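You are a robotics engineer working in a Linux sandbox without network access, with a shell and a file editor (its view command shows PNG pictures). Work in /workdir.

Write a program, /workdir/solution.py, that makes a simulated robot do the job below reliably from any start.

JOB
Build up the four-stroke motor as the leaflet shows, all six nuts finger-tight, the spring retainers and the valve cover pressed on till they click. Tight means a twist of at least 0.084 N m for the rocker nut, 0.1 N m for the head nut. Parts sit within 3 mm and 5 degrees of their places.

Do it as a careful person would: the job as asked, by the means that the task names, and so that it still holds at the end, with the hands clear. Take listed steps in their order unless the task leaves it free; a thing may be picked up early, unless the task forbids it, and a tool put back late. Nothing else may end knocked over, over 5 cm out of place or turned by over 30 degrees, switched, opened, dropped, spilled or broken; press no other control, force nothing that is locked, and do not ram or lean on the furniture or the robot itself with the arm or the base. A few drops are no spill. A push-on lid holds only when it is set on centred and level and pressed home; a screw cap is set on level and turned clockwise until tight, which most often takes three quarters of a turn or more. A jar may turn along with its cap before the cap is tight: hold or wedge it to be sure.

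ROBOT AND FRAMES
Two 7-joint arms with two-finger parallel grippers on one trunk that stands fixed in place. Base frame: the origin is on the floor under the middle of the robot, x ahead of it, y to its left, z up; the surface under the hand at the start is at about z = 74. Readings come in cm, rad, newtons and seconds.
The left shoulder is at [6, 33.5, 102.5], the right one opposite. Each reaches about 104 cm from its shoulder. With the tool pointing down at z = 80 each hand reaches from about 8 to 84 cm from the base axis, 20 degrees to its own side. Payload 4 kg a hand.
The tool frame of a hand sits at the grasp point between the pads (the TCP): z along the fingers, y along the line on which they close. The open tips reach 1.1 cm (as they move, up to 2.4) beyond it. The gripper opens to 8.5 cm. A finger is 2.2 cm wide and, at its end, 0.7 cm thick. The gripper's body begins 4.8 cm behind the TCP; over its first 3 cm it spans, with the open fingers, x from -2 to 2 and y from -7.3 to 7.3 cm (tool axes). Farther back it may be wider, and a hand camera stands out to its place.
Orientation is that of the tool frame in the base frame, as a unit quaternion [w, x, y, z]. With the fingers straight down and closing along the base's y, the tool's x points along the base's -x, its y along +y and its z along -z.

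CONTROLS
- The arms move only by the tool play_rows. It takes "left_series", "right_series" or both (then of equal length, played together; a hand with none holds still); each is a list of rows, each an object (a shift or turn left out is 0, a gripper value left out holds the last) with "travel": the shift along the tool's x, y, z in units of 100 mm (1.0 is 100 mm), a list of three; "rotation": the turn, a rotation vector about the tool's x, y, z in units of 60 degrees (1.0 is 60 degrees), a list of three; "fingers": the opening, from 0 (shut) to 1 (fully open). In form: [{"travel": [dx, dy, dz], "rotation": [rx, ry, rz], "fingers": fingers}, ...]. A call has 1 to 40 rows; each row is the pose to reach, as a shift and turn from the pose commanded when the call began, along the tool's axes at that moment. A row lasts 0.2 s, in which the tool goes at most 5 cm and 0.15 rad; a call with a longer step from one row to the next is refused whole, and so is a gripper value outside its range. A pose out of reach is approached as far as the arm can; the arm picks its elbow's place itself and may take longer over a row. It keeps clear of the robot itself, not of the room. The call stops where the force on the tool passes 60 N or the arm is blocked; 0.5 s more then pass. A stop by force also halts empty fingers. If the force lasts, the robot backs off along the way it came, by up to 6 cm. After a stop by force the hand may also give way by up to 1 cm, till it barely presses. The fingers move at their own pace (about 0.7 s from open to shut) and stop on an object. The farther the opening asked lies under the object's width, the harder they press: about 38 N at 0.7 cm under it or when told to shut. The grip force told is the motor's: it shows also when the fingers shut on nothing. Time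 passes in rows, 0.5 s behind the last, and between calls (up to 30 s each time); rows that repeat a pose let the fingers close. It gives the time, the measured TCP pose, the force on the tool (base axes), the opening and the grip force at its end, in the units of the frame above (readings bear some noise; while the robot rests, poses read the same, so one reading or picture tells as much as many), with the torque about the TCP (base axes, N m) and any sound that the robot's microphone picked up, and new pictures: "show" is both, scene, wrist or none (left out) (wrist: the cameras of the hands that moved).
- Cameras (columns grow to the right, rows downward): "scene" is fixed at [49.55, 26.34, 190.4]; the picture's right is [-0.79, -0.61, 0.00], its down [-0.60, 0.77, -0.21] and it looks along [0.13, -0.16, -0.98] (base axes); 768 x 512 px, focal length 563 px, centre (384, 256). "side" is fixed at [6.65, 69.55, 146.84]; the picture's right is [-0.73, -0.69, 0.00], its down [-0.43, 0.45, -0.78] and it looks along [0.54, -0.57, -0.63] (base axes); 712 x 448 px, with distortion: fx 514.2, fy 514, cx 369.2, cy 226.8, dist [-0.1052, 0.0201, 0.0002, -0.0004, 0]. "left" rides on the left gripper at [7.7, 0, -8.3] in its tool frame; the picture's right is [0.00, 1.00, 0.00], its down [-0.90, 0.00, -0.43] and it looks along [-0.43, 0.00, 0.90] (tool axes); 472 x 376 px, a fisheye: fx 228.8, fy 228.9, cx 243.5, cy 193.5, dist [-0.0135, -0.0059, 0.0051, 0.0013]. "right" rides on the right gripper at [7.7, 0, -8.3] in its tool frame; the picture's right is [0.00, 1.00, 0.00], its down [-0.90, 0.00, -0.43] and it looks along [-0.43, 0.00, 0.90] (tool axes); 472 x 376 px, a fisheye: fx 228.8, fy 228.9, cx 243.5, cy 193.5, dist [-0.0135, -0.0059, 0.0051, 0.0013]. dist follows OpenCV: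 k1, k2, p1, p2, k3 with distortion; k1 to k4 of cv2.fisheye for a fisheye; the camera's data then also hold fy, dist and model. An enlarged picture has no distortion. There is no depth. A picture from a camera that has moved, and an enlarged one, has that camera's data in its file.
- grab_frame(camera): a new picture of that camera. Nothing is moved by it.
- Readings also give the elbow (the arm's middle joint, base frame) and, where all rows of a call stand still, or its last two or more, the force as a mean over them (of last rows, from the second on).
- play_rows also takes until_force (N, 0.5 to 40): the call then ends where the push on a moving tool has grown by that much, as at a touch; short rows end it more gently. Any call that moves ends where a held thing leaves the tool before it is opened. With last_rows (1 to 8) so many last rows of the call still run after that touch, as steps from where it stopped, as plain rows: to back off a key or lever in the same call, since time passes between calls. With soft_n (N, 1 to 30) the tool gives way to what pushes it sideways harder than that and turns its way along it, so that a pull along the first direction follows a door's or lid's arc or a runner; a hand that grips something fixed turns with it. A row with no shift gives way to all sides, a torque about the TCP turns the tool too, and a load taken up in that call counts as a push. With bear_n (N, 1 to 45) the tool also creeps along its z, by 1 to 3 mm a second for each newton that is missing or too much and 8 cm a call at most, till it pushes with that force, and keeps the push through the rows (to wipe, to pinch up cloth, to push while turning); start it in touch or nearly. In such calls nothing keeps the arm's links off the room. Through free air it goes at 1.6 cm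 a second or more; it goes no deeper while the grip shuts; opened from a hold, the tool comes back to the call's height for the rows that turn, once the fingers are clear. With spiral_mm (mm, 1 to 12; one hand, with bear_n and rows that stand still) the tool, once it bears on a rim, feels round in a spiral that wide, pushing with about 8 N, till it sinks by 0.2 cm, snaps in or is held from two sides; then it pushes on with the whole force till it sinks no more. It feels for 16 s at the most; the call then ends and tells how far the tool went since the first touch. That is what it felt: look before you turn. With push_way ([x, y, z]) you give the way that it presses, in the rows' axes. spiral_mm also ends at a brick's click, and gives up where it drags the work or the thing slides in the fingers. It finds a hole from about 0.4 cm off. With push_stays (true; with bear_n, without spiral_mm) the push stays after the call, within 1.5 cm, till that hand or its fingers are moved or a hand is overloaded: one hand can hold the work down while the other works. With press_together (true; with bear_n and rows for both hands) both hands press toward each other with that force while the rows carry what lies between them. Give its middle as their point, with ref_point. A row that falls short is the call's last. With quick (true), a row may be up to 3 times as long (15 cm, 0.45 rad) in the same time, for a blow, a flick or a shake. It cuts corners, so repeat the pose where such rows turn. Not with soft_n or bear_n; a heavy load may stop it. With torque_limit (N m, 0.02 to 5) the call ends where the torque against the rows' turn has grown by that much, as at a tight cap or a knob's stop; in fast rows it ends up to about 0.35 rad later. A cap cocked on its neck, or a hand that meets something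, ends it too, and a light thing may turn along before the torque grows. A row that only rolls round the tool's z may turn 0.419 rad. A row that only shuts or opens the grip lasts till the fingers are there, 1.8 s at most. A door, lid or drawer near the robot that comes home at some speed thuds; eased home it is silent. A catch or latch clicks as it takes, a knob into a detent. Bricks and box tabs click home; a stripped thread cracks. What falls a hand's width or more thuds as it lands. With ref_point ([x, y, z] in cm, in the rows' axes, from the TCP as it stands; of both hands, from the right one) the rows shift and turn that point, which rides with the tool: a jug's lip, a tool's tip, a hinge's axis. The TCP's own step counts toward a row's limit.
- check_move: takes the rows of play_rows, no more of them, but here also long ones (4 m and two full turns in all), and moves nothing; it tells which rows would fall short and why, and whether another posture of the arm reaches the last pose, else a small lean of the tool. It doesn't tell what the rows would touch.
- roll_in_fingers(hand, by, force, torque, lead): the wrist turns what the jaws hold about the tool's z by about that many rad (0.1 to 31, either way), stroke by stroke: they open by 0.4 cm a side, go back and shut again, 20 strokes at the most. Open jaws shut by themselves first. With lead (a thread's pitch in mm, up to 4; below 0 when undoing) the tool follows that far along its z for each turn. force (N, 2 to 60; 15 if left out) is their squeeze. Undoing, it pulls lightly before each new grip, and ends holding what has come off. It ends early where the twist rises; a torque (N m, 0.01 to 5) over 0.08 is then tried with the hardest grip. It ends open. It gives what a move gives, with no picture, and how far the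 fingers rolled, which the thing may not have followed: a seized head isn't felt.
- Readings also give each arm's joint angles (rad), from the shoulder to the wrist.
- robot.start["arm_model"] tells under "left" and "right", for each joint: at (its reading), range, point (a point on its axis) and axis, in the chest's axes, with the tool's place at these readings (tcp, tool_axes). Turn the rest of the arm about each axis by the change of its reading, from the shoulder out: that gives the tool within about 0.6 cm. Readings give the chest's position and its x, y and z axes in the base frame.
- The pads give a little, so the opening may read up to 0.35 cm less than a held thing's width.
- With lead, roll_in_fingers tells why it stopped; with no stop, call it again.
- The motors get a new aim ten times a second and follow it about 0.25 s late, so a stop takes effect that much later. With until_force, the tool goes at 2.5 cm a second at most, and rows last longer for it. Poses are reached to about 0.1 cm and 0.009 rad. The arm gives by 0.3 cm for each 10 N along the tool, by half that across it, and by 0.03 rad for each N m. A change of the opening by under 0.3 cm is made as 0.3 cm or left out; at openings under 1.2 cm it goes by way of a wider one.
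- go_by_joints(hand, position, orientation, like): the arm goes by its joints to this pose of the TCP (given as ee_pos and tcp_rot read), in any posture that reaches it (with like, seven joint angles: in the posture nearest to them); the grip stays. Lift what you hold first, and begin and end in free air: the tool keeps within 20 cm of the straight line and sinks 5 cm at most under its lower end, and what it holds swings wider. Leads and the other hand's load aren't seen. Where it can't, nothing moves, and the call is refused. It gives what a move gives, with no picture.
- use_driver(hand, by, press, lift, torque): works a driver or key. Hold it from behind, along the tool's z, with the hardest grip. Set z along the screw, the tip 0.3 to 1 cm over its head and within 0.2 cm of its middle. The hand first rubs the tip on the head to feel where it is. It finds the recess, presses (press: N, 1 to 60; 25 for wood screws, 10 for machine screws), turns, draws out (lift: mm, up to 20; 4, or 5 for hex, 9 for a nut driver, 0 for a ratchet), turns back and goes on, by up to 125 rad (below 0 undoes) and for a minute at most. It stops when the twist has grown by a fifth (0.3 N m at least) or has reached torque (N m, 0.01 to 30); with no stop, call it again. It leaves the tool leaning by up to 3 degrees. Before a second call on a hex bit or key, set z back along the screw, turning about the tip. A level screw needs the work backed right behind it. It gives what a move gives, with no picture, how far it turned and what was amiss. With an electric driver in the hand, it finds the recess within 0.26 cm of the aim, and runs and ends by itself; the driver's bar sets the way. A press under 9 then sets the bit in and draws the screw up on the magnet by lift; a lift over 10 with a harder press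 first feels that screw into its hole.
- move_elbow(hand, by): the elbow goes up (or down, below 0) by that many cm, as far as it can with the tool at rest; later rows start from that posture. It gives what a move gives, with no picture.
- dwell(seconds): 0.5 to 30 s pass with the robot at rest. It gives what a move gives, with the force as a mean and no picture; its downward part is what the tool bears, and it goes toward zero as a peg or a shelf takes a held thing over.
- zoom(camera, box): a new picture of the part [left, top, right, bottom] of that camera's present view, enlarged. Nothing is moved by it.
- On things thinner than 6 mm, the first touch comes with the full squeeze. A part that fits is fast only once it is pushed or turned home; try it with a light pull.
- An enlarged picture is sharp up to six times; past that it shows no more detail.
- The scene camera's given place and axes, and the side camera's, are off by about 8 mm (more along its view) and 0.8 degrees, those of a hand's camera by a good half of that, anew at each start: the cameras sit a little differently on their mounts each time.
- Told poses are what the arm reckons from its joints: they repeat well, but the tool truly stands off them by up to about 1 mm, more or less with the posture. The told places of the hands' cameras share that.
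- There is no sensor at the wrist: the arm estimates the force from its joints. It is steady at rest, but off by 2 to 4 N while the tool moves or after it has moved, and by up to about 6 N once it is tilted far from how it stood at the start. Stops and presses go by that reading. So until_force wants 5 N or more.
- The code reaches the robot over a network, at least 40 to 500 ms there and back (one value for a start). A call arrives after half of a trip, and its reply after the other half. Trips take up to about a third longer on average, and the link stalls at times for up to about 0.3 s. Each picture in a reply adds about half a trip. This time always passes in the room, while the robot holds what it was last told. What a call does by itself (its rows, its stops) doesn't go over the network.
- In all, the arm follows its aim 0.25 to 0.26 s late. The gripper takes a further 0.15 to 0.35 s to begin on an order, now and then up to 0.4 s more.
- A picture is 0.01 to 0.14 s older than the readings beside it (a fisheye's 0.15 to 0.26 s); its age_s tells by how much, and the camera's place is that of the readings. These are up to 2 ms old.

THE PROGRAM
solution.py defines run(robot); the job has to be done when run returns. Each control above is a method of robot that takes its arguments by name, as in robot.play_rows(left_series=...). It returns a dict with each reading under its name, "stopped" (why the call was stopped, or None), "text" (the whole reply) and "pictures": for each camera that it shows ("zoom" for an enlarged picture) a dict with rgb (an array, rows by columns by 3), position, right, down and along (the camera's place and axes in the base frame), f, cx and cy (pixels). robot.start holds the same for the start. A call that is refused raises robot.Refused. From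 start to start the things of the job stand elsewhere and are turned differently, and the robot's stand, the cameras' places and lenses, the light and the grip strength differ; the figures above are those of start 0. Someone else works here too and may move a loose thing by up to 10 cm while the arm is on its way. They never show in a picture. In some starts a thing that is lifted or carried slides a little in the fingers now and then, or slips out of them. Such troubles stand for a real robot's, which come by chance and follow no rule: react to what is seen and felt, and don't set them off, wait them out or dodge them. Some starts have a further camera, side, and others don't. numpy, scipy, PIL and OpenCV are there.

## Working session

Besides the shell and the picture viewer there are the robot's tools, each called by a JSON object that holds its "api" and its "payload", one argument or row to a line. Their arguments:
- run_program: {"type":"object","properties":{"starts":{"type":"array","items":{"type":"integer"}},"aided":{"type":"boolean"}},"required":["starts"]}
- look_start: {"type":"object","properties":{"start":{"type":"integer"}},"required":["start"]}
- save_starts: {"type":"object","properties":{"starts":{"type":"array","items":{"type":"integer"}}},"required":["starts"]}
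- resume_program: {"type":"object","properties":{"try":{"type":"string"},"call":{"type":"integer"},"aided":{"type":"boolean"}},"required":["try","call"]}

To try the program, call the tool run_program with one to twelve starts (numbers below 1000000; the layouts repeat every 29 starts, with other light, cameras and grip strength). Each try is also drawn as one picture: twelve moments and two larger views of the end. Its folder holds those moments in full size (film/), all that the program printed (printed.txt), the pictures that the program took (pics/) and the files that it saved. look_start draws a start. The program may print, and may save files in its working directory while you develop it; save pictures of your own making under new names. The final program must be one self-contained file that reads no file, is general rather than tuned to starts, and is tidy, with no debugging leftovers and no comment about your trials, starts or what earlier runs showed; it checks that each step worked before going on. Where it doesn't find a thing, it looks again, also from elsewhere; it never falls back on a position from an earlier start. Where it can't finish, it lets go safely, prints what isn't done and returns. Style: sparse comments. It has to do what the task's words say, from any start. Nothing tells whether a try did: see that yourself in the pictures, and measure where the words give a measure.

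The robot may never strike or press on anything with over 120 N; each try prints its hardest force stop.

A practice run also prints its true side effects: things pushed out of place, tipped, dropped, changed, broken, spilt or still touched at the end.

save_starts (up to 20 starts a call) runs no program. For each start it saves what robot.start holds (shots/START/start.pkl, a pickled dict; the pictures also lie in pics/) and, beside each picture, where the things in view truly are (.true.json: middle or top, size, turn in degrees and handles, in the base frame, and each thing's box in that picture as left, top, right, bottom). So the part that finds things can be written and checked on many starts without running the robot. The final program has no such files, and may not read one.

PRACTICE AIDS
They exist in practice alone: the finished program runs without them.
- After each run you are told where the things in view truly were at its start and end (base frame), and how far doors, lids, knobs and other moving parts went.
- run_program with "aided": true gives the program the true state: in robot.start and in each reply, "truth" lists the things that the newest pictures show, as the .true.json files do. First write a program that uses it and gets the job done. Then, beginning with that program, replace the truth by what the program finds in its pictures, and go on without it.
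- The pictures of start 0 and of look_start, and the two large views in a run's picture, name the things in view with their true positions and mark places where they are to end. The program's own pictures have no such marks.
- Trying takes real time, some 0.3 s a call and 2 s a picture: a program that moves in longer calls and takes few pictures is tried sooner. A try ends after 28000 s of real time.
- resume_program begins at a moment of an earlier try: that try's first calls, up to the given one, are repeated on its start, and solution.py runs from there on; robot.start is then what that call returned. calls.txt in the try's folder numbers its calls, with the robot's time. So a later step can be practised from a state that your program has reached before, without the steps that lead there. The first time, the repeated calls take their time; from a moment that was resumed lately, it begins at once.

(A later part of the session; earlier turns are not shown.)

View /workdir/v/a.png

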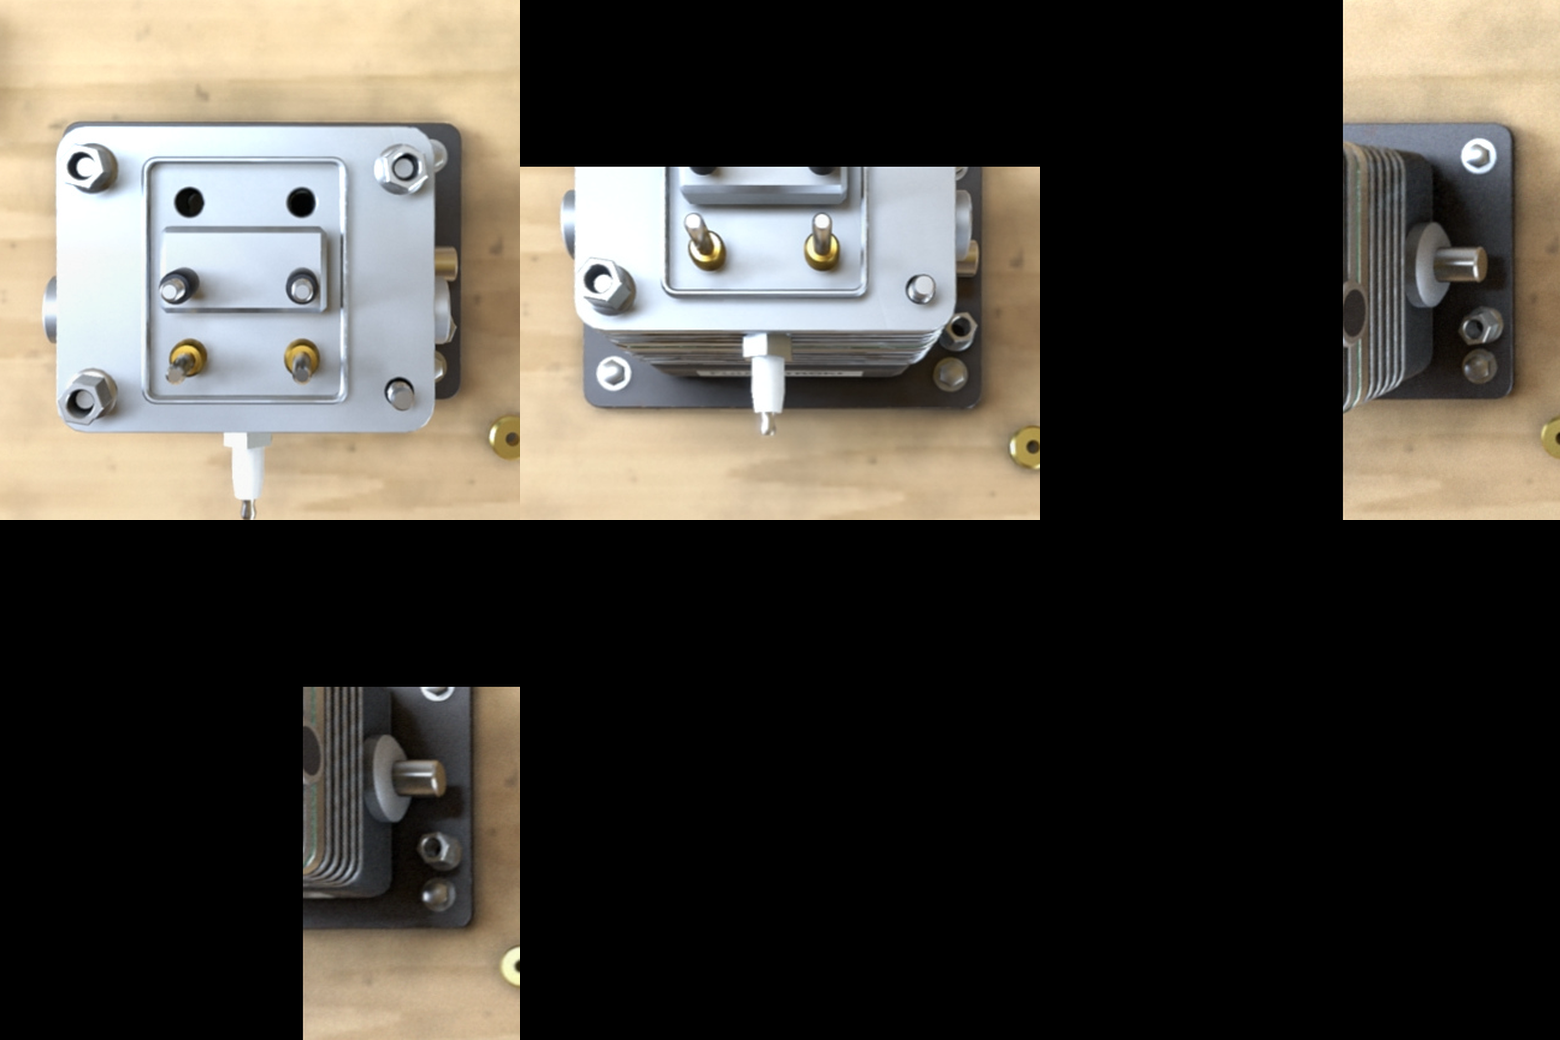

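```bash
cd /workdir && wc -l src/*.py && cat src/60_bench.py
```

```text
  118 src/10_geom.py
  293 src/15_shape.py
  106 src/17_kinds.py
  141 src/20_view.py
   71 src/25_fit.py
  124 src/27_detect.py
  217 src/30_arm.py
   87 src/40_terrain.py
  156 src/50_plan.py
  270 src/60_bench.py
  328 src/70_job.py
 1911 total
# ---------------------------------------------------------------- the bench

# Stations from which the table is surveyed: the tool's x, its tilt, and the x of the square that it looks at.
ROWS = ((44, 0.0, 46), (58, 0.15, 63), (79, 0.5, 79))
COLUMNS = {"left": (50, 30, 10), "right": (-46, -28, -10)}
STATIONS = [(side, y, *row) for side in COLUMNS for i, row in enumerate(ROWS) for y in COLUMNS[side][::-1 if i % 2 else 1]]
SURE, PLAUSIBLE = 0.5, 0.3


@dataclass
class Load:
    """A part in the fingers. The part's own pose stays the one from which it was taken."""
    part: Part
    arm: Arm
    grip: Grip
    hold: Pose

    @property
    def pose(self):
        return self.arm.pose @ self.hold.inv()


class Bench:
    """What is known to lie on the table, and the ways to look at it and move it."""

    def __init__(self, robot):
        self.arms = [Arm(robot, side) for side in COLUMNS]
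        self.parts, self.stands, self.doubts, self.misses, self.clutter = [], [], [], [], None

    @property
    def load(self):
        return next((arm.load for arm in self.arms if arm.load), None)

    def all_of(self, kind, mounted=False):
        return [part for part in self.parts if part.kind is kind and part.mounted == mounted]

    def terrain(self, without=None, adding=()):
        return Terrain(self.clutter, [part for part in (*self.parts, *self.stands, *adding) if part is not without], self.misses)

    def screens(self, view, part):
        """All that may hide the part in this view."""
        near = [other.body for other in self.parts if other is not part
                and norm(other.centre - part.centre) < other.kind.shape.radius + part.kind.shape.radius + 5]
        held = [(self.load.part.kind.shape, self.load.pose)] if self.load and self.load.part is not part else []
        return near + held + [view.hand]

    # ------------------------------------------------------------ getting about

    def wake(self):
        for arm in self.arms:
            arm.unfold(Pose((44, 42 * arm.sign, 106), downward(arm.sign * np.pi / 2)))
        for arm in self.arms:
            for x, y in ((50, 44), (42, 30), (44, 14)):
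                arm.follow(arm.route(arm.aim, Pose((x, y * arm.sign, 104), downward(np.pi))))
                if arm.calibrate():
                    break
            else:
                raise Trouble(f"the {arm.side} camera does not show the fingers")
            arm.follow(arm.route(arm.aim, arm.home), 8.5)

    def travel(self, arm, goal, width=None):
        """Goes over all that stands in the way, no higher than it must."""
        for other in self.arms:
            if other is not arm and goal is not arm.home and not other.is_at(other.home, 2):
                self.travel(other, other.home)
        path = arm.route(arm.aim, goal) if self.clutter is None else self.way(arm, goal, width)
        arm.follow(path, width)
        arm.settle()

    def way(self, arm, goal, width):
        terrain = self.terrain()
        body = [finger_shape(round(w, 1)).skin[::3] for w in (arm.width, width or arm.width)] + [wrist_points()]
        if arm.load:
            body.append(arm.load.hold.inv()(arm.load.part.kind.shape.skin[::3]))
        body = np.vstack(body)
        lowest = max(arm.pose.p[2], goal.p[2])
        if norm((goal.p - arm.pose.p)[:2]) > 6:
            loose = [part.pose(part.kind.shape.corners)[:, 2].max() for part in self.parts if part.kind.grips and not part.mounted]
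            lowest = max(lowest, max(loose, default=TABLE) + 0.5 - min((body @ pose.R[2]).min() for pose in (arm.pose, goal)))

        def excess(poses, layer, room):
            return max(0, room + max(terrain.depth(arm.within_reach(pose)(body), layer) for pose in poses))

        def gate(pose, height):
            ends = [pose.moved(way * (height - pose.p[2]) / way[2]) for way in (UP, pose.R[:, 2])]
            return min(((3 * excess(between(pose, end, 1.5), 2, 0) + excess([end], -1, 1), end) for end in ends), key=lambda item: item[0])

        ways = []
        for height in np.arange(lowest, max(lowest, 109) + 1, 2.0):
            (leaving, up), (arriving, down) = gate(arm.pose, height), gate(goal, height)
            detour = [pose.moved(min(0, 56 - pose.p[0]) * EX) for pose in (up, down)]
            for corners in ([up, down], [up, *detour, down]):
                risk = leaving + arriving + excess(arm.route(*corners, fineness=2), -1, 1)
                ways.append((10 * risk + height + len(corners), corners))
            if min(cost for cost, _ in ways) <= height + 4:
                break
        corners = min(ways, key=lambda way: way[0])[1]
        path = [arm.within_reach(pose) for pose in arm.route(arm.aim, *corners, goal)]
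        return [pose for a, b in zip([arm.aim] + path, path) for pose in between(a, b)]

    def park(self):
        for arm in self.arms:
            if not arm.is_at(arm.home, 2):
                self.travel(arm, arm.home)

    # ------------------------------------------------------------ looking

    def photograph(self, stations):
        views = []
        for side, y, x, tilt, middle in stations:
            arm = next(arm for arm in self.arms if arm.side == side)
            self.travel(arm, Pose((x, y, 106), downward(np.pi, tilt)), 8.5)
            views.append(arm.overview(middle, y, 21))
        return views

    def missing(self):
        return [kind for kind in LARGE + SMALL + (ROD,)
                for _ in range(kind.count - sum(part.kind is kind for part in self.parts))]

    def take_stock(self, views, fallen):
        found = detect(views, self.missing(), self.parts, self.doubts, fallen)
        self.parts += found
        for holder in (part for part in found if part.kind is HOLDER):
            rods = [Part(ROD, holder.pose @ Pose((x, 0, 0.6)), holder.quality) for x in (-2.35, 2.35)]
            self.parts += rods[:self.missing().count(ROD)]
        return found

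    def survey(self, fallen=False):
        views = self.photograph(STATIONS)
        self.parts = [part for part in self.parts if part.mounted or part.quality > SURE]
        far = [view for view in views if view.pose.p[0] > 60]
        self.parts += [] if self.all_of(BALL) else find_ball(far)
        self.parts += [] if self.all_of(LEAFLET) else find_leaflets(far)
        self.take_stock(views, fallen)
        self.clutter = clutter_map(views, self.parts)

    def look_around(self, spot, fallen):
        """Looks for what is missing from the stations that are nearest to the spot."""
        nearest = sorted(STATIONS, key=lambda station: norm(vec(station[4], station[1]) - spot[:2]))[:4]
        self.take_stock(self.photograph([station for station in STATIONS if station in nearest]), fallen)

    def lose_track(self, part):
        """Forgets where the part was, and looks for it."""
        in_holder = part.kind is ROD and is_upright(part.pose)
        gone = self.all_of(HOLDER) + [rod for rod in self.all_of(ROD) if is_upright(rod.pose)] if in_holder else [part]
        self.parts = [other for other in self.parts if other not in gone]
        self.look_around(part.centre, fallen=True)

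    def locate(self, arm, part):
        """Takes a close look at a resting part; tells whether it may still be about where it was last seen."""
        shape, radius, slack, pivot, prior = part.kind.shape, 1.2, ON_TABLE, None, None
        if part.kind is ROD and is_upright(part.pose):
            for holder in self.all_of(HOLDER):
                before = holder.pose
                self.locate(arm, holder)
                part.pose = holder.pose @ before.inv() @ part.pose
            prior = flat(*part.pose.p, part.pose.yaw)
            guesses = [prior.turned(turn(vec(a, b, 0))) for a, b in itertools.product(np.linspace(-0.06, 0.06, 5), repeat=2)]
            radius, slack, pivot = 0.2, vec(0.08, 0.08, 0.02, 0.05, 0.05, 0), vec(0, 0, 0)
        else:
            spread = 0 if not part.kind.period and is_upright(part.pose) else min(0.5, 0.9 / shape.radius)
            guesses = [part.pose.turned(about_z(yaw), part.centre) for yaw in np.unique(np.linspace(-spread, spread, 9))]
        view = arm.look(part.centre, shape.radius + 1.2)
        screens = self.screens(view, part)
        if in_sight(view, part, screens) < 0.25:
            return True
        ranked = search(view, shape, guesses, radius, np.clip(0.02 * shape.radius, 0.04, 0.1), screens)
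        seen = [Part(part.kind, fit([(view, shape, screens)], pose, slack, reach=0.2, pivot=pivot, prior=prior)) for _, pose in ranked[:3]]
        quality, pose = max(((rating(view, one, screens), one.pose) for one in seen), key=lambda item: item[0], default=(0, None))
        if quality > PLAUSIBLE:
            part.pose, part.quality = pose, quality
        return quality > PLAUSIBLE

    def gauge(self):
        """Measures how the load sits in the fingers."""
        load, arm = self.load, self.load.arm
        shape, expected = load.part.kind.shape, load.pose
        view = arm.look(expected(shape.centre), shape.radius + 0.6)
        sights, pivot = [(view, shape, [view.hand])], vec(*load.grip.centre)
        slack = vec(0.08, 0.03, 0.12, 0.015, 0.06, 0.015)
        swings = np.linspace(-1, 1, 7) * min(0.3, 0.6 / shape.radius)
        guesses = [expected.turned(turn(angle * arm.pose.R[:, 1]), expected(pivot)).raised(-drop)
                   for angle in swings for drop in (-0.3, 0, 0.3, 0.6)]
        guesses.sort(key=lambda pose: -agreement(view, shape, pose, [view.hand])[0])
        fits = [fit(sights, pose, slack, arm.pose.R, 0.25, pivot) for pose in [expected] + guesses[:3]]
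        scores = [agreement(view, shape, pose, [view.hand])[0] for pose in fits]
        drifts = [np.linalg.norm(pose(shape.corners) - expected(shape.corners), axis=1).max() for pose in fits]
        best = int(np.argmax(vec(0.04, 0, 0, 0) + scores - 0.1 * vec(*drifts)))
        load.hold = fits[best].inv() @ arm.pose
        return scores[best]

    # ------------------------------------------------------------ taking and putting down

    @staticmethod
    def stand_off(part, tool, opening):
        """The tool's pose over a part, from which it is looked at and taken."""
        way = UP - tool.R[:, 1] * tool.R[2, 1]
        top = part.pose(part.kind.shape.corners)[:, 2].max()
        clear = max(2.5, top + 1.2 - tool(finger_shape(round(opening, 1)).corners)[:, 2].min())
        return tool.moved(way * clear / way[2])

    def descend(self, arm, above, tool):
        """Lowers the empty hand with care; tells whether it got down."""
        way = unit(tool.p - above.p)
        near = tool.moved(-way * min(2.0, 0.7 * norm(above.p - tool.p)))
        arm.follow([arm.within_reach(pose) for pose in between(arm.aim, above) + between(above, near, 0.6)])
        blocked = arm.feel(tool, 0.3, 8) and (tool.p - arm.pose.p) @ way > 0.3
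        if blocked:
            arm.move(arm.within_reach(above))
        return not blocked

    def take(self, part, plan):
        """Goes to the part, looks, and lifts it if the plan still fits; tells whether it is held."""
        arm, grip, part.pose = plan.arm, plan.grip, plan.start
        self.travel(arm, self.stand_off(part, part.pose @ plan.grasp, plan.opening), plan.opening)
        if not self.locate(arm, part):
            self.doubts.append(part)
            self.lose_track(part)
            return False
        tool = part.pose @ plan.grasp
        moved = norm(tool.p - (plan.start @ plan.grasp).p)
        if moved > 0.8 or moved > 0.15 and not self.terrain(part).room(stack([tool]), plan.opening)[0]:
            return False
        above, asked = self.stand_off(part, tool, plan.opening), max(0, grip.width - grip.pinch)
        if self.descend(arm, above, tool):
            arm.fingers(asked)
            if max(asked + 0.1, grip.width - 0.35) < arm.width < grip.width + (0.7 if plan.is_rough else 0.3):
                self.parts.remove(part)
                self.stands += [Part(GASKET_STAND, part.pose)] if part.kind is GASKET and not self.stands else []
                arm.load = Load(part, arm, grip, plan.hold @ Pose(tool.inv()(arm.pose.p) * (1, 0, 1)))
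                arm.follow([arm.within_reach(pose) for pose in between(arm.aim, arm.aim.raised(4.0 if part.kind is ROD else 1.5), 0.6)])
                return True
            arm.fingers(plan.opening)
            arm.move(arm.within_reach(above))
        self.misses.append(tool)
        self.lose_track(part)
        return False

    def let_go(self, pose, gap=None):
        """Opens the fingers and draws them off the part, which stays at the pose."""
        load, arm = self.load, self.load.arm
        load.part.pose, arm.load = pose, None
        self.parts.append(load.part)
        opening = max(arm.width, load.grip.width) + (gap or load.grip.gap)
        arm.fingers(opening)
        arm.follow([arm.within_reach(pose) for pose in between(arm.aim, self.stand_off(load.part, arm.aim, opening), 0.6)])
        arm.settle()

    def put_down(self, goal):
        load, arm = self.load, self.load.arm
        self.travel(arm, (goal @ load.hold).raised(2.0))
        self.gauge()
        arm.move((goal @ load.hold).raised(0.9))
        arm.feel((goal @ load.hold).raised(-0.1), 0.15)
        self.let_go(goal)

    def rake(self, part):
        """Sweeps a part that can't be taken into the open; tells whether there was a way to."""
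        stroke = choose_rake(self.arms, self.terrain(part), part)
        if stroke:
            arm, tool, shift = stroke
            above = self.stand_off(part, tool, 0)
            self.travel(arm, above, 0)
            if self.descend(arm, above, tool):
                arm.feel(tool.moved(shift), 0.3, 12)
                arm.move(arm.within_reach(arm.aim.raised(3.0)), stride=1.0)
            self.lose_track(part)
        return bool(stroke)
```

```bash
cd /workdir && cat src/70_job.py
```

```text
# ---------------------------------------------------------------- the job

@dataclass
class Step:
    """Heights are over the carrier's base: where the part ends and where it starts to go on."""
    kind: Kind
    carrier: Kind
    marks: Shape
    places: list
    seat: float
    entry: float
    rest: float = 0.0
    push: float = 0.0
    astride: tuple = ()
    pitch: float = 0.0
    twist: float = 0.0

    @property
    def rise(self):
        return self.entry + HOVER - self.seat - self.rest


MIDDLE, STUD_ENDS, VALVE_GEAR = [(0, 0)], stud_ends_shape(), valve_gear_shape(0.1)
STEPS = (
    Step(GASKET, BLOCK, BLOCK.shape, MIDDLE, BLOCK_TOP, BLOCK_TOP + 4.1, rest=0.35),
    Step(HEAD, BLOCK, BLOCK.shape, MIDDLE, BLOCK_TOP + 0.2, BLOCK_TOP + 4.1),
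    Step(HEAD_NUT, HEAD, STUD_ENDS, STUDS, 3.0, 3.9, rest=0.7, pitch=0.125, twist=0.18),
    Step(PLATE, HEAD, VALVE_GEAR, MIDDLE, 4.4, 7.5),
    Step(ROD, PLATE, PLATE.shape, ROD_HOLES, 2.05 - ROD_LENGTH, 0.25),
    Step(SPRING, HEAD, VALVE_GEAR, VALVES, 3.0, 6.45),
    Step(RETAINER, HEAD, VALVE_GEAR, VALVES, 5.4, 6.45, rest=0.15, push=22, astride=(0.9, 0.75)),
    Step(ROCKER, HEAD, VALVE_GEAR, ROCKER_STUDS, 6.4, 7.5),
    Step(ROCKER_NUT, HEAD, VALVE_GEAR, ROCKER_STUDS, 6.65, 7.5, rest=0.65, pitch=0.1, twist=0.15),
    Step(COVER, HEAD, VALVE_GEAR, MIDDLE, 3.0, 8.6, rest=0.3, push=25, astride=(3.2, 6.2)),
)
HOVER = 1.2
SIXTH = np.pi / 3


class Job(Bench):
    def carrier(self, step):
        return next(part for part in self.parts if part.kind is step.carrier)

    def seat(self, step, place, yaw=0.0):
        return self.carrier(step).pose @ flat(*place, step.seat, yaw)

    # ------------------------------------------------------------ fetching

    def onward(self, terrain, starts, step, place):
        """A plan that brings a part to its seat or, if it doesn't stand upright, a quarter turn nearer to that."""
        kind = step.kind
        if is_upright(starts[0]) or kind is ROD:
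            seats = alike(self.seat(step, place).raised(step.rest), SIXTH / 6 if step.pitch else kind.period)
            return choose(self.arms, terrain, kind, starts, seats, step)
        attitude = ON_ITS_SIDE if starts[0].R[2, 2] < -0.9 else UPRIGHT
        return choose(self.arms, terrain, kind, starts, terrain.in_the_open(kind.shape, Pose(TABLE * UP) @ kind.resting(attitude)))

    def aside(self, terrain, part, like=None):
        """A plan that only moves the part into the open, turned about like the given pose."""
        goals = [goal for goal in terrain.in_the_open(part.kind.shape, part.pose) if not like or norm(rotvec(goal.R @ like.R.T)) < 0.6]
        return choose(self.arms, terrain, part.kind, alike(part.pose, part.kind.period), goals, rough=True)

    def plan(self, part, step, place):
        """The part's next move, or None, and the cost of getting it to its seat."""
        terrain = self.terrain(part)
        plan = self.onward(terrain, alike(part.pose, part.kind.period), step, place)
        cost = plan.cost if plan else np.inf
        if cost > 4 and part.kind not in (GASKET, ROD) and (not plan or not part.shifted):
            later = self.onward(terrain, terrain.in_the_open(part.kind.shape, part.pose), step, place)
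            first = later and later.cost + 2.5 < cost and self.aside(terrain, part, None if is_upright(part.pose) else later.start)
            if first and first.risk + later.cost + 2.5 < cost:
                plan, cost = first, first.risk + later.cost + 2.5
        return plan, cost + 20 * max(0, SURE - part.quality)

    def shift(self, part, plan):
        if self.take(part, plan):
            part.shifted = plan.is_rough
            self.put_down(plan.goal)

    def raked(self, part, plan):
        """Sweeps the part into the open if no grasp reaches it, or if it lies low and the grasp is a poor one."""
        is_low = part.pose(part.kind.shape.corners)[:, 2].max() < TABLE + 1.55
        return part.kind in SMALL and (not plan or plan.risk > 4 and is_low) and self.rake(part)

    def make_room(self, part):
        """Gets the part's nearest neighbour out of the way."""
        near = [other for other in self.parts if other.kind in SMALL + (PLATE, COVER, HEAD) and not other.mounted and other is not part]
        for other in sorted(near, key=lambda other: norm(other.centre - part.centre)):
            plan = norm(other.centre - part.centre) < 18 and not other.shifted and self.aside(self.terrain(other), other)
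            if plan:
                return self.shift(other, plan)
        raise Trouble(f"there is no way to take the {part.kind.name}")

    def clear_around_block(self):
        """Moves into the open what would be hard to take once the motor has grown."""
        block = self.all_of(BLOCK)[0]
        grown = [Part(HEAD, block.pose.raised(BLOCK_TOP + 0.2)), Part(COVER, block.pose.raised(DECK))]

        def cleared(part):
            later = self.aside(self.terrain(part, adding=grown), part)
            if later and later.risk <= 1.5:
                return False
            now = self.aside(self.terrain(part), part)
            if self.raked(part, now):
                return True
            if now and (not later or now.risk < later.risk - 1):
                self.shift(part, now)
                return True
            return False

        for _ in range(5):
            near = [part for part in self.parts if part.kind in SMALL + (PLATE,) and norm((part.centre - block.centre)[:2]) < 20]
            near.sort(key=lambda part: -norm(part.centre - block.centre))
            if not sum(cleared(part) for part in near if part in self.parts and not part.shifted):
                break

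    def fetch(self, step, place):
        """Ends with a part in the fingers in a hold that fits the seat; gives its yaw on the seat."""
        sighted = None
        for _ in range(14):
            if not self.all_of(step.kind):
                self.survey(fallen=True)
            options = [(*self.plan(part, step, place), part) for part in self.all_of(step.kind)]
            if not options:
                raise Trouble(f"the {step.kind.name} is nowhere to be seen")
            plan, _, part = min(options, key=lambda option: option[1])
            if self.raked(part, plan):
                continue
            if not plan:
                self.make_room(part)
            elif not plan.is_final:
                self.shift(part, plan)
            else:
                if step.kind.shape.radius > 6.5 and sighted is not plan.arm:
                    sighted = plan.arm
                    self.travel(sighted, (plan.goal @ plan.hold).raised(step.rise), 8.5)
                    self.sight(sighted, step, place)
                if self.take(part, plan):
                    return (self.carrier(step).pose.inv() @ plan.goal).yaw
        raise Trouble(f"the {step.kind.name} could not be fetched")

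    # ------------------------------------------------------------ fitting

    def sight(self, arm, step, place):
        """Measures the carrier from where the arm is, around the seat."""
        carrier, large = self.carrier(step), step.kind.shape.radius > 6.5
        spot = vec(*place, step.entry - (3.0 if large else 0.6))
        view = arm.look(carrier.pose(spot), 9.0 if large else 2.5 if step.marks is STUD_ENDS else 4.5)
        screens = [screen for screen in self.screens(view, carrier) if screen[0] is not BLOCK.shape]
        slack = vec(0.15, 0.15, 0, 0, 0, 0 if step.marks is STUD_ENDS else 0.01)
        guesses = [carrier.pose] + [pose for _, pose in search(view, step.marks, [carrier.pose], 0.35, 0.04, screens, spot)]
        fits = [fit([(view, step.marks, screens)], pose, slack, reach=0.15, pivot=spot) for pose in guesses]
        quality, pose = max(((agreement(view, step.marks, pose, screens)[0], pose) for pose in fits), key=lambda item: item[0])
        if quality > PLAUSIBLE:
            shift = pose @ carrier.pose.inv()
            for part in self.parts:
                if part.mounted or part is carrier:
                    part.pose = shift @ part.pose
        return quality

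    def insert(self, step, place, yaw):
        """Lowers the load onto its seat, or as far as it goes without force."""
        load, arm = self.load, self.load.arm
        entry = step.entry - step.seat

        def tool(height):
            seat = self.seat(step, place, yaw).raised(height)
            return arm.within_reach(seat @ load.hold, seat.p)

        def height():
            return load.pose.p[2] - self.seat(step, place).p[2]

        def sink():
            if height() < step.rest + 1.0 or not arm.feel(arm.aim.raised(step.rest + 0.6 - height()), 0.3):
                arm.feel(arm.aim.raised(step.rest - 0.15 - height()), 0.12)
            return height() < step.rest + 0.13

        for nudge in (0, 0, 0.2, -0.2, 0.4, -0.4) if step.kind is ROD else (0, 0, 0):
            self.travel(arm, tool(entry + HOVER))
            if step.kind.shape.radius < 6.5:
                self.sight(arm, step, place)
            self.gauge()
            arm.follow(between(arm.aim, tool(entry + 0.9)) + between(tool(entry + 0.9), tool(entry + 0.55), 0.12))
            drift = (arm.aim.p - arm.pose.p) * (1, 1, 0) + nudge * np.cross(UP, arm.aim.R[:, 1])
            arm.move(tool(entry + 0.25).moved(drift), stride=0.1)
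            if not arm.feel(arm.aim.raised(max(-0.85, step.rest - entry - 0.4)), 0.12) and sink() or height() < step.rest + 0.13:
                return
            if step.kind is not ROD or height() < entry - 0.5:
                arm.play([arm.aim], bear_n=8, spiral_mm=3, push_way=(-arm.aim.R[2]).tolist())
                if sink():
                    return
            arm.move(arm.aim.raised(entry + HOVER - height()), stride=0.5)
        raise Trouble(f"the {step.kind.name} does not go on")

    def press(self, step, arm, part):
        """Pushes the part down with the fingertips, one on either side of its middle, till it clicks."""
        width, height = step.astride
        R = arm.aim.R
        tips = vec(np.clip(-15 * R[2, 0], -0.65, 0.65), 0, tip_depth(width))
        tool = Pose(part.pose(vec(0, 0, height + step.rest + 0.3)) - R @ tips, R)
        arm.fingers(width)
        arm.follow(between(arm.aim, tool.raised(1.0)) + between(tool.raised(1.0), tool, 0.25))
        for force in (step.push, step.push + 7, step.push + 14):
            if not arm.clicks:
                arm.play([arm.aim] * 12, bear_n=force, push_way=(-arm.aim.R[2]).tolist())
        arm.move(arm.within_reach(arm.aim.raised(3.0)), stride=1.0)
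        arm.settle()
        return arm.clicks > 0

    def start_nut(self, step):
        """Turns the held nut as far as the wrist goes; gives how far it went down, or None if it can still be lifted off."""
        arm, axis, sunk = self.load.arm, self.load.pose.p, 0.0
        lead = step.pitch / (2 * np.pi)
        arm.move(arm.aim.raised(-0.08))
        for _ in range(3):
            angles = np.arange(0.125, min(arm.roll_left(), 5), 0.125)
            if len(angles) > 3:
                sunk += lead * arm.twist([arm.within_reach(arm.aim.turned(about_z(-a), axis).raised(-lead * a), axis + UP) for a in angles], 0.2)
        return sunk if arm.feel(arm.aim.raised(0.5), 0.12) else None

    def tighten(self, step, arm, axis, sunk):
        """Runs the nut down its stud, stroke by stroke; tells whether it ends tight. Axis: the middle of its seat."""
        grip, lead = step.kind.grips[0], step.pitch / (2 * np.pi)

        def roll(pose, by, sink):
            n = int(abs(by) / 0.4) + 1
            return [pose @ flat(0, 0, sink * by * i / n, by * i / n) for i in range(n + 1)]

        def wind_back(sixths):
            tips = axis + (max(0, step.rest - sunk) + grip.floor + 0.05) * UP
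            upright = arm.within_reach(Pose(tips + tip_depth(grip.width) * UP, downward(arm.aim.yaw + np.pi)), tips + 0.4 * UP)
            arm.fingers(grip.width + 0.7)
            arm.follow(between(arm.aim, upright)[:-1] + roll(upright, -SIXTH * sixths, 0))

        for _ in range(20):
            wind_back(int((5.25 - arm.roll_left()) / SIXTH) + 0.5 * (arm.width > grip.width + 0.1))
            arm.fingers(grip.width - 0.2)
            axis = axis + 0.7 * arm.pose.R[:, 1] * ((arm.pose.p - arm.aim.p) @ arm.pose.R[:, 1])
            sunk += lead * arm.twist(roll(arm.aim, arm.roll_left(), lead), 0.15)
            if arm.stopped and sunk > step.rest - 0.1 or sunk > step.rest + 0.25:
                break
        wind_back(round(arm.posture(arm.aim).roll / SIXTH))
        firm = 0
        for _ in range(12):
            arm.note(arm.robot.roll_in_fingers(hand=arm.side, by=4.0, lead=10 * step.pitch, torque=step.twist))
            rolled = float(re.search(r"fingers rolled: (\S+)", arm.text)[1])
            firm = firm + 1 if "rose to the torque" in (arm.stopped or "") and rolled < 0.5 else 0
            if firm == 2 or "hold nothing" in (arm.stopped or ""):
                break
        arm.move(arm.within_reach(arm.aim.raised(3.0)), stride=0.8)
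        arm.settle()
        return firm == 2

    def check(self, arm, part):
        """Tells whether the part is seen on its seat."""
        shape = part.kind.shape
        view = arm.look(part.centre if part.kind is not ROD else part.pose(10 * UP), min(shape.radius, 3.0 if part.kind is ROD else 99) + 1.5)
        screens = self.screens(view, part)
        guesses = [part.pose @ flat(0, 0, z, yaw) for z in (0, 0.3, 0.6) for yaw in (np.arange(4) * SIXTH / 4 if part.kind.period == SIXTH else [0])]
        fits = [fit([(view, shape, screens)], pose, vec(0.08, 0.08, 0.2, 0.01, 0.01, 0.1), reach=0.25) for pose in guesses]
        quality, pose = max(((agreement(view, shape, pose, screens)[0], pose) for pose in fits), key=lambda item: item[0])
        return quality, part.pose.inv() @ pose

    def attempt(self, step, place):
        yaw = self.fetch(step, place)
        part, arm = self.load.part, self.load.arm
        arm.clicks = 0
        for _ in range(3):
            self.insert(step, place, yaw)
            sunk = self.start_nut(step) if step.pitch else 0.0
            if sunk is not None:
                break
        else:
            raise Trouble(f"the {part.kind.name} does not take the thread")
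        seat, part.mounted = self.seat(step, place, yaw), True
        if step.pitch:
            axis = vec(*self.load.pose.p[:2], seat.p[2])
            part.pose, arm.load = seat, None
            self.parts.append(part)
            fast = self.tighten(step, arm, axis, sunk)
        else:
            self.let_go(seat, 0.6)
            fast = not step.push or self.press(step, arm, part)
        _, offset = self.check(arm, part)
        if part.kind in (HEAD, PLATE):
            part.pose = part.pose @ flat(*offset.p[:2], 0, offset.yaw)
        return fast

    def recover(self):
        """Frees the hands after a mishap, and looks for what has gone astray."""
        for arm in self.arms:
            arm.settle()
            if arm.load:
                self.put_down(arm.load.part.pose)
            elif not arm.is_at(arm.home, 2):
                arm.fingers(min(8.5, arm.width + 0.6))
                arm.move(arm.within_reach(arm.aim.raised(3.0)), stride=0.6)
        for arm in self.arms:
            if arm.dropped:
                spot, arm.dropped = arm.dropped.pose.p, None
                return self.look_around(spot, fallen=True)
        self.survey(fallen=True)

    def persist(self, action, *arguments):
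        for attempt in range(5):
            try:
                if attempt:
                    self.recover()
                return action(*arguments)
            except (Trouble, self.arms[0].robot.Refused) as trouble:
                reason = str(trouble)
        raise Trouble(reason)

    def mount(self, step, place):
        if step.kind is HEAD:
            self.persist(self.clear_around_block)
        if not self.persist(self.attempt, step, place):
            raise Trouble(f"the {step.kind.name} is not fast")


def run(robot):
    job = Job(robot)
    job.wake()
    job.survey()
    for step in STEPS:
        for place in step.places:
            job.mount(step, place)
    job.park()
```

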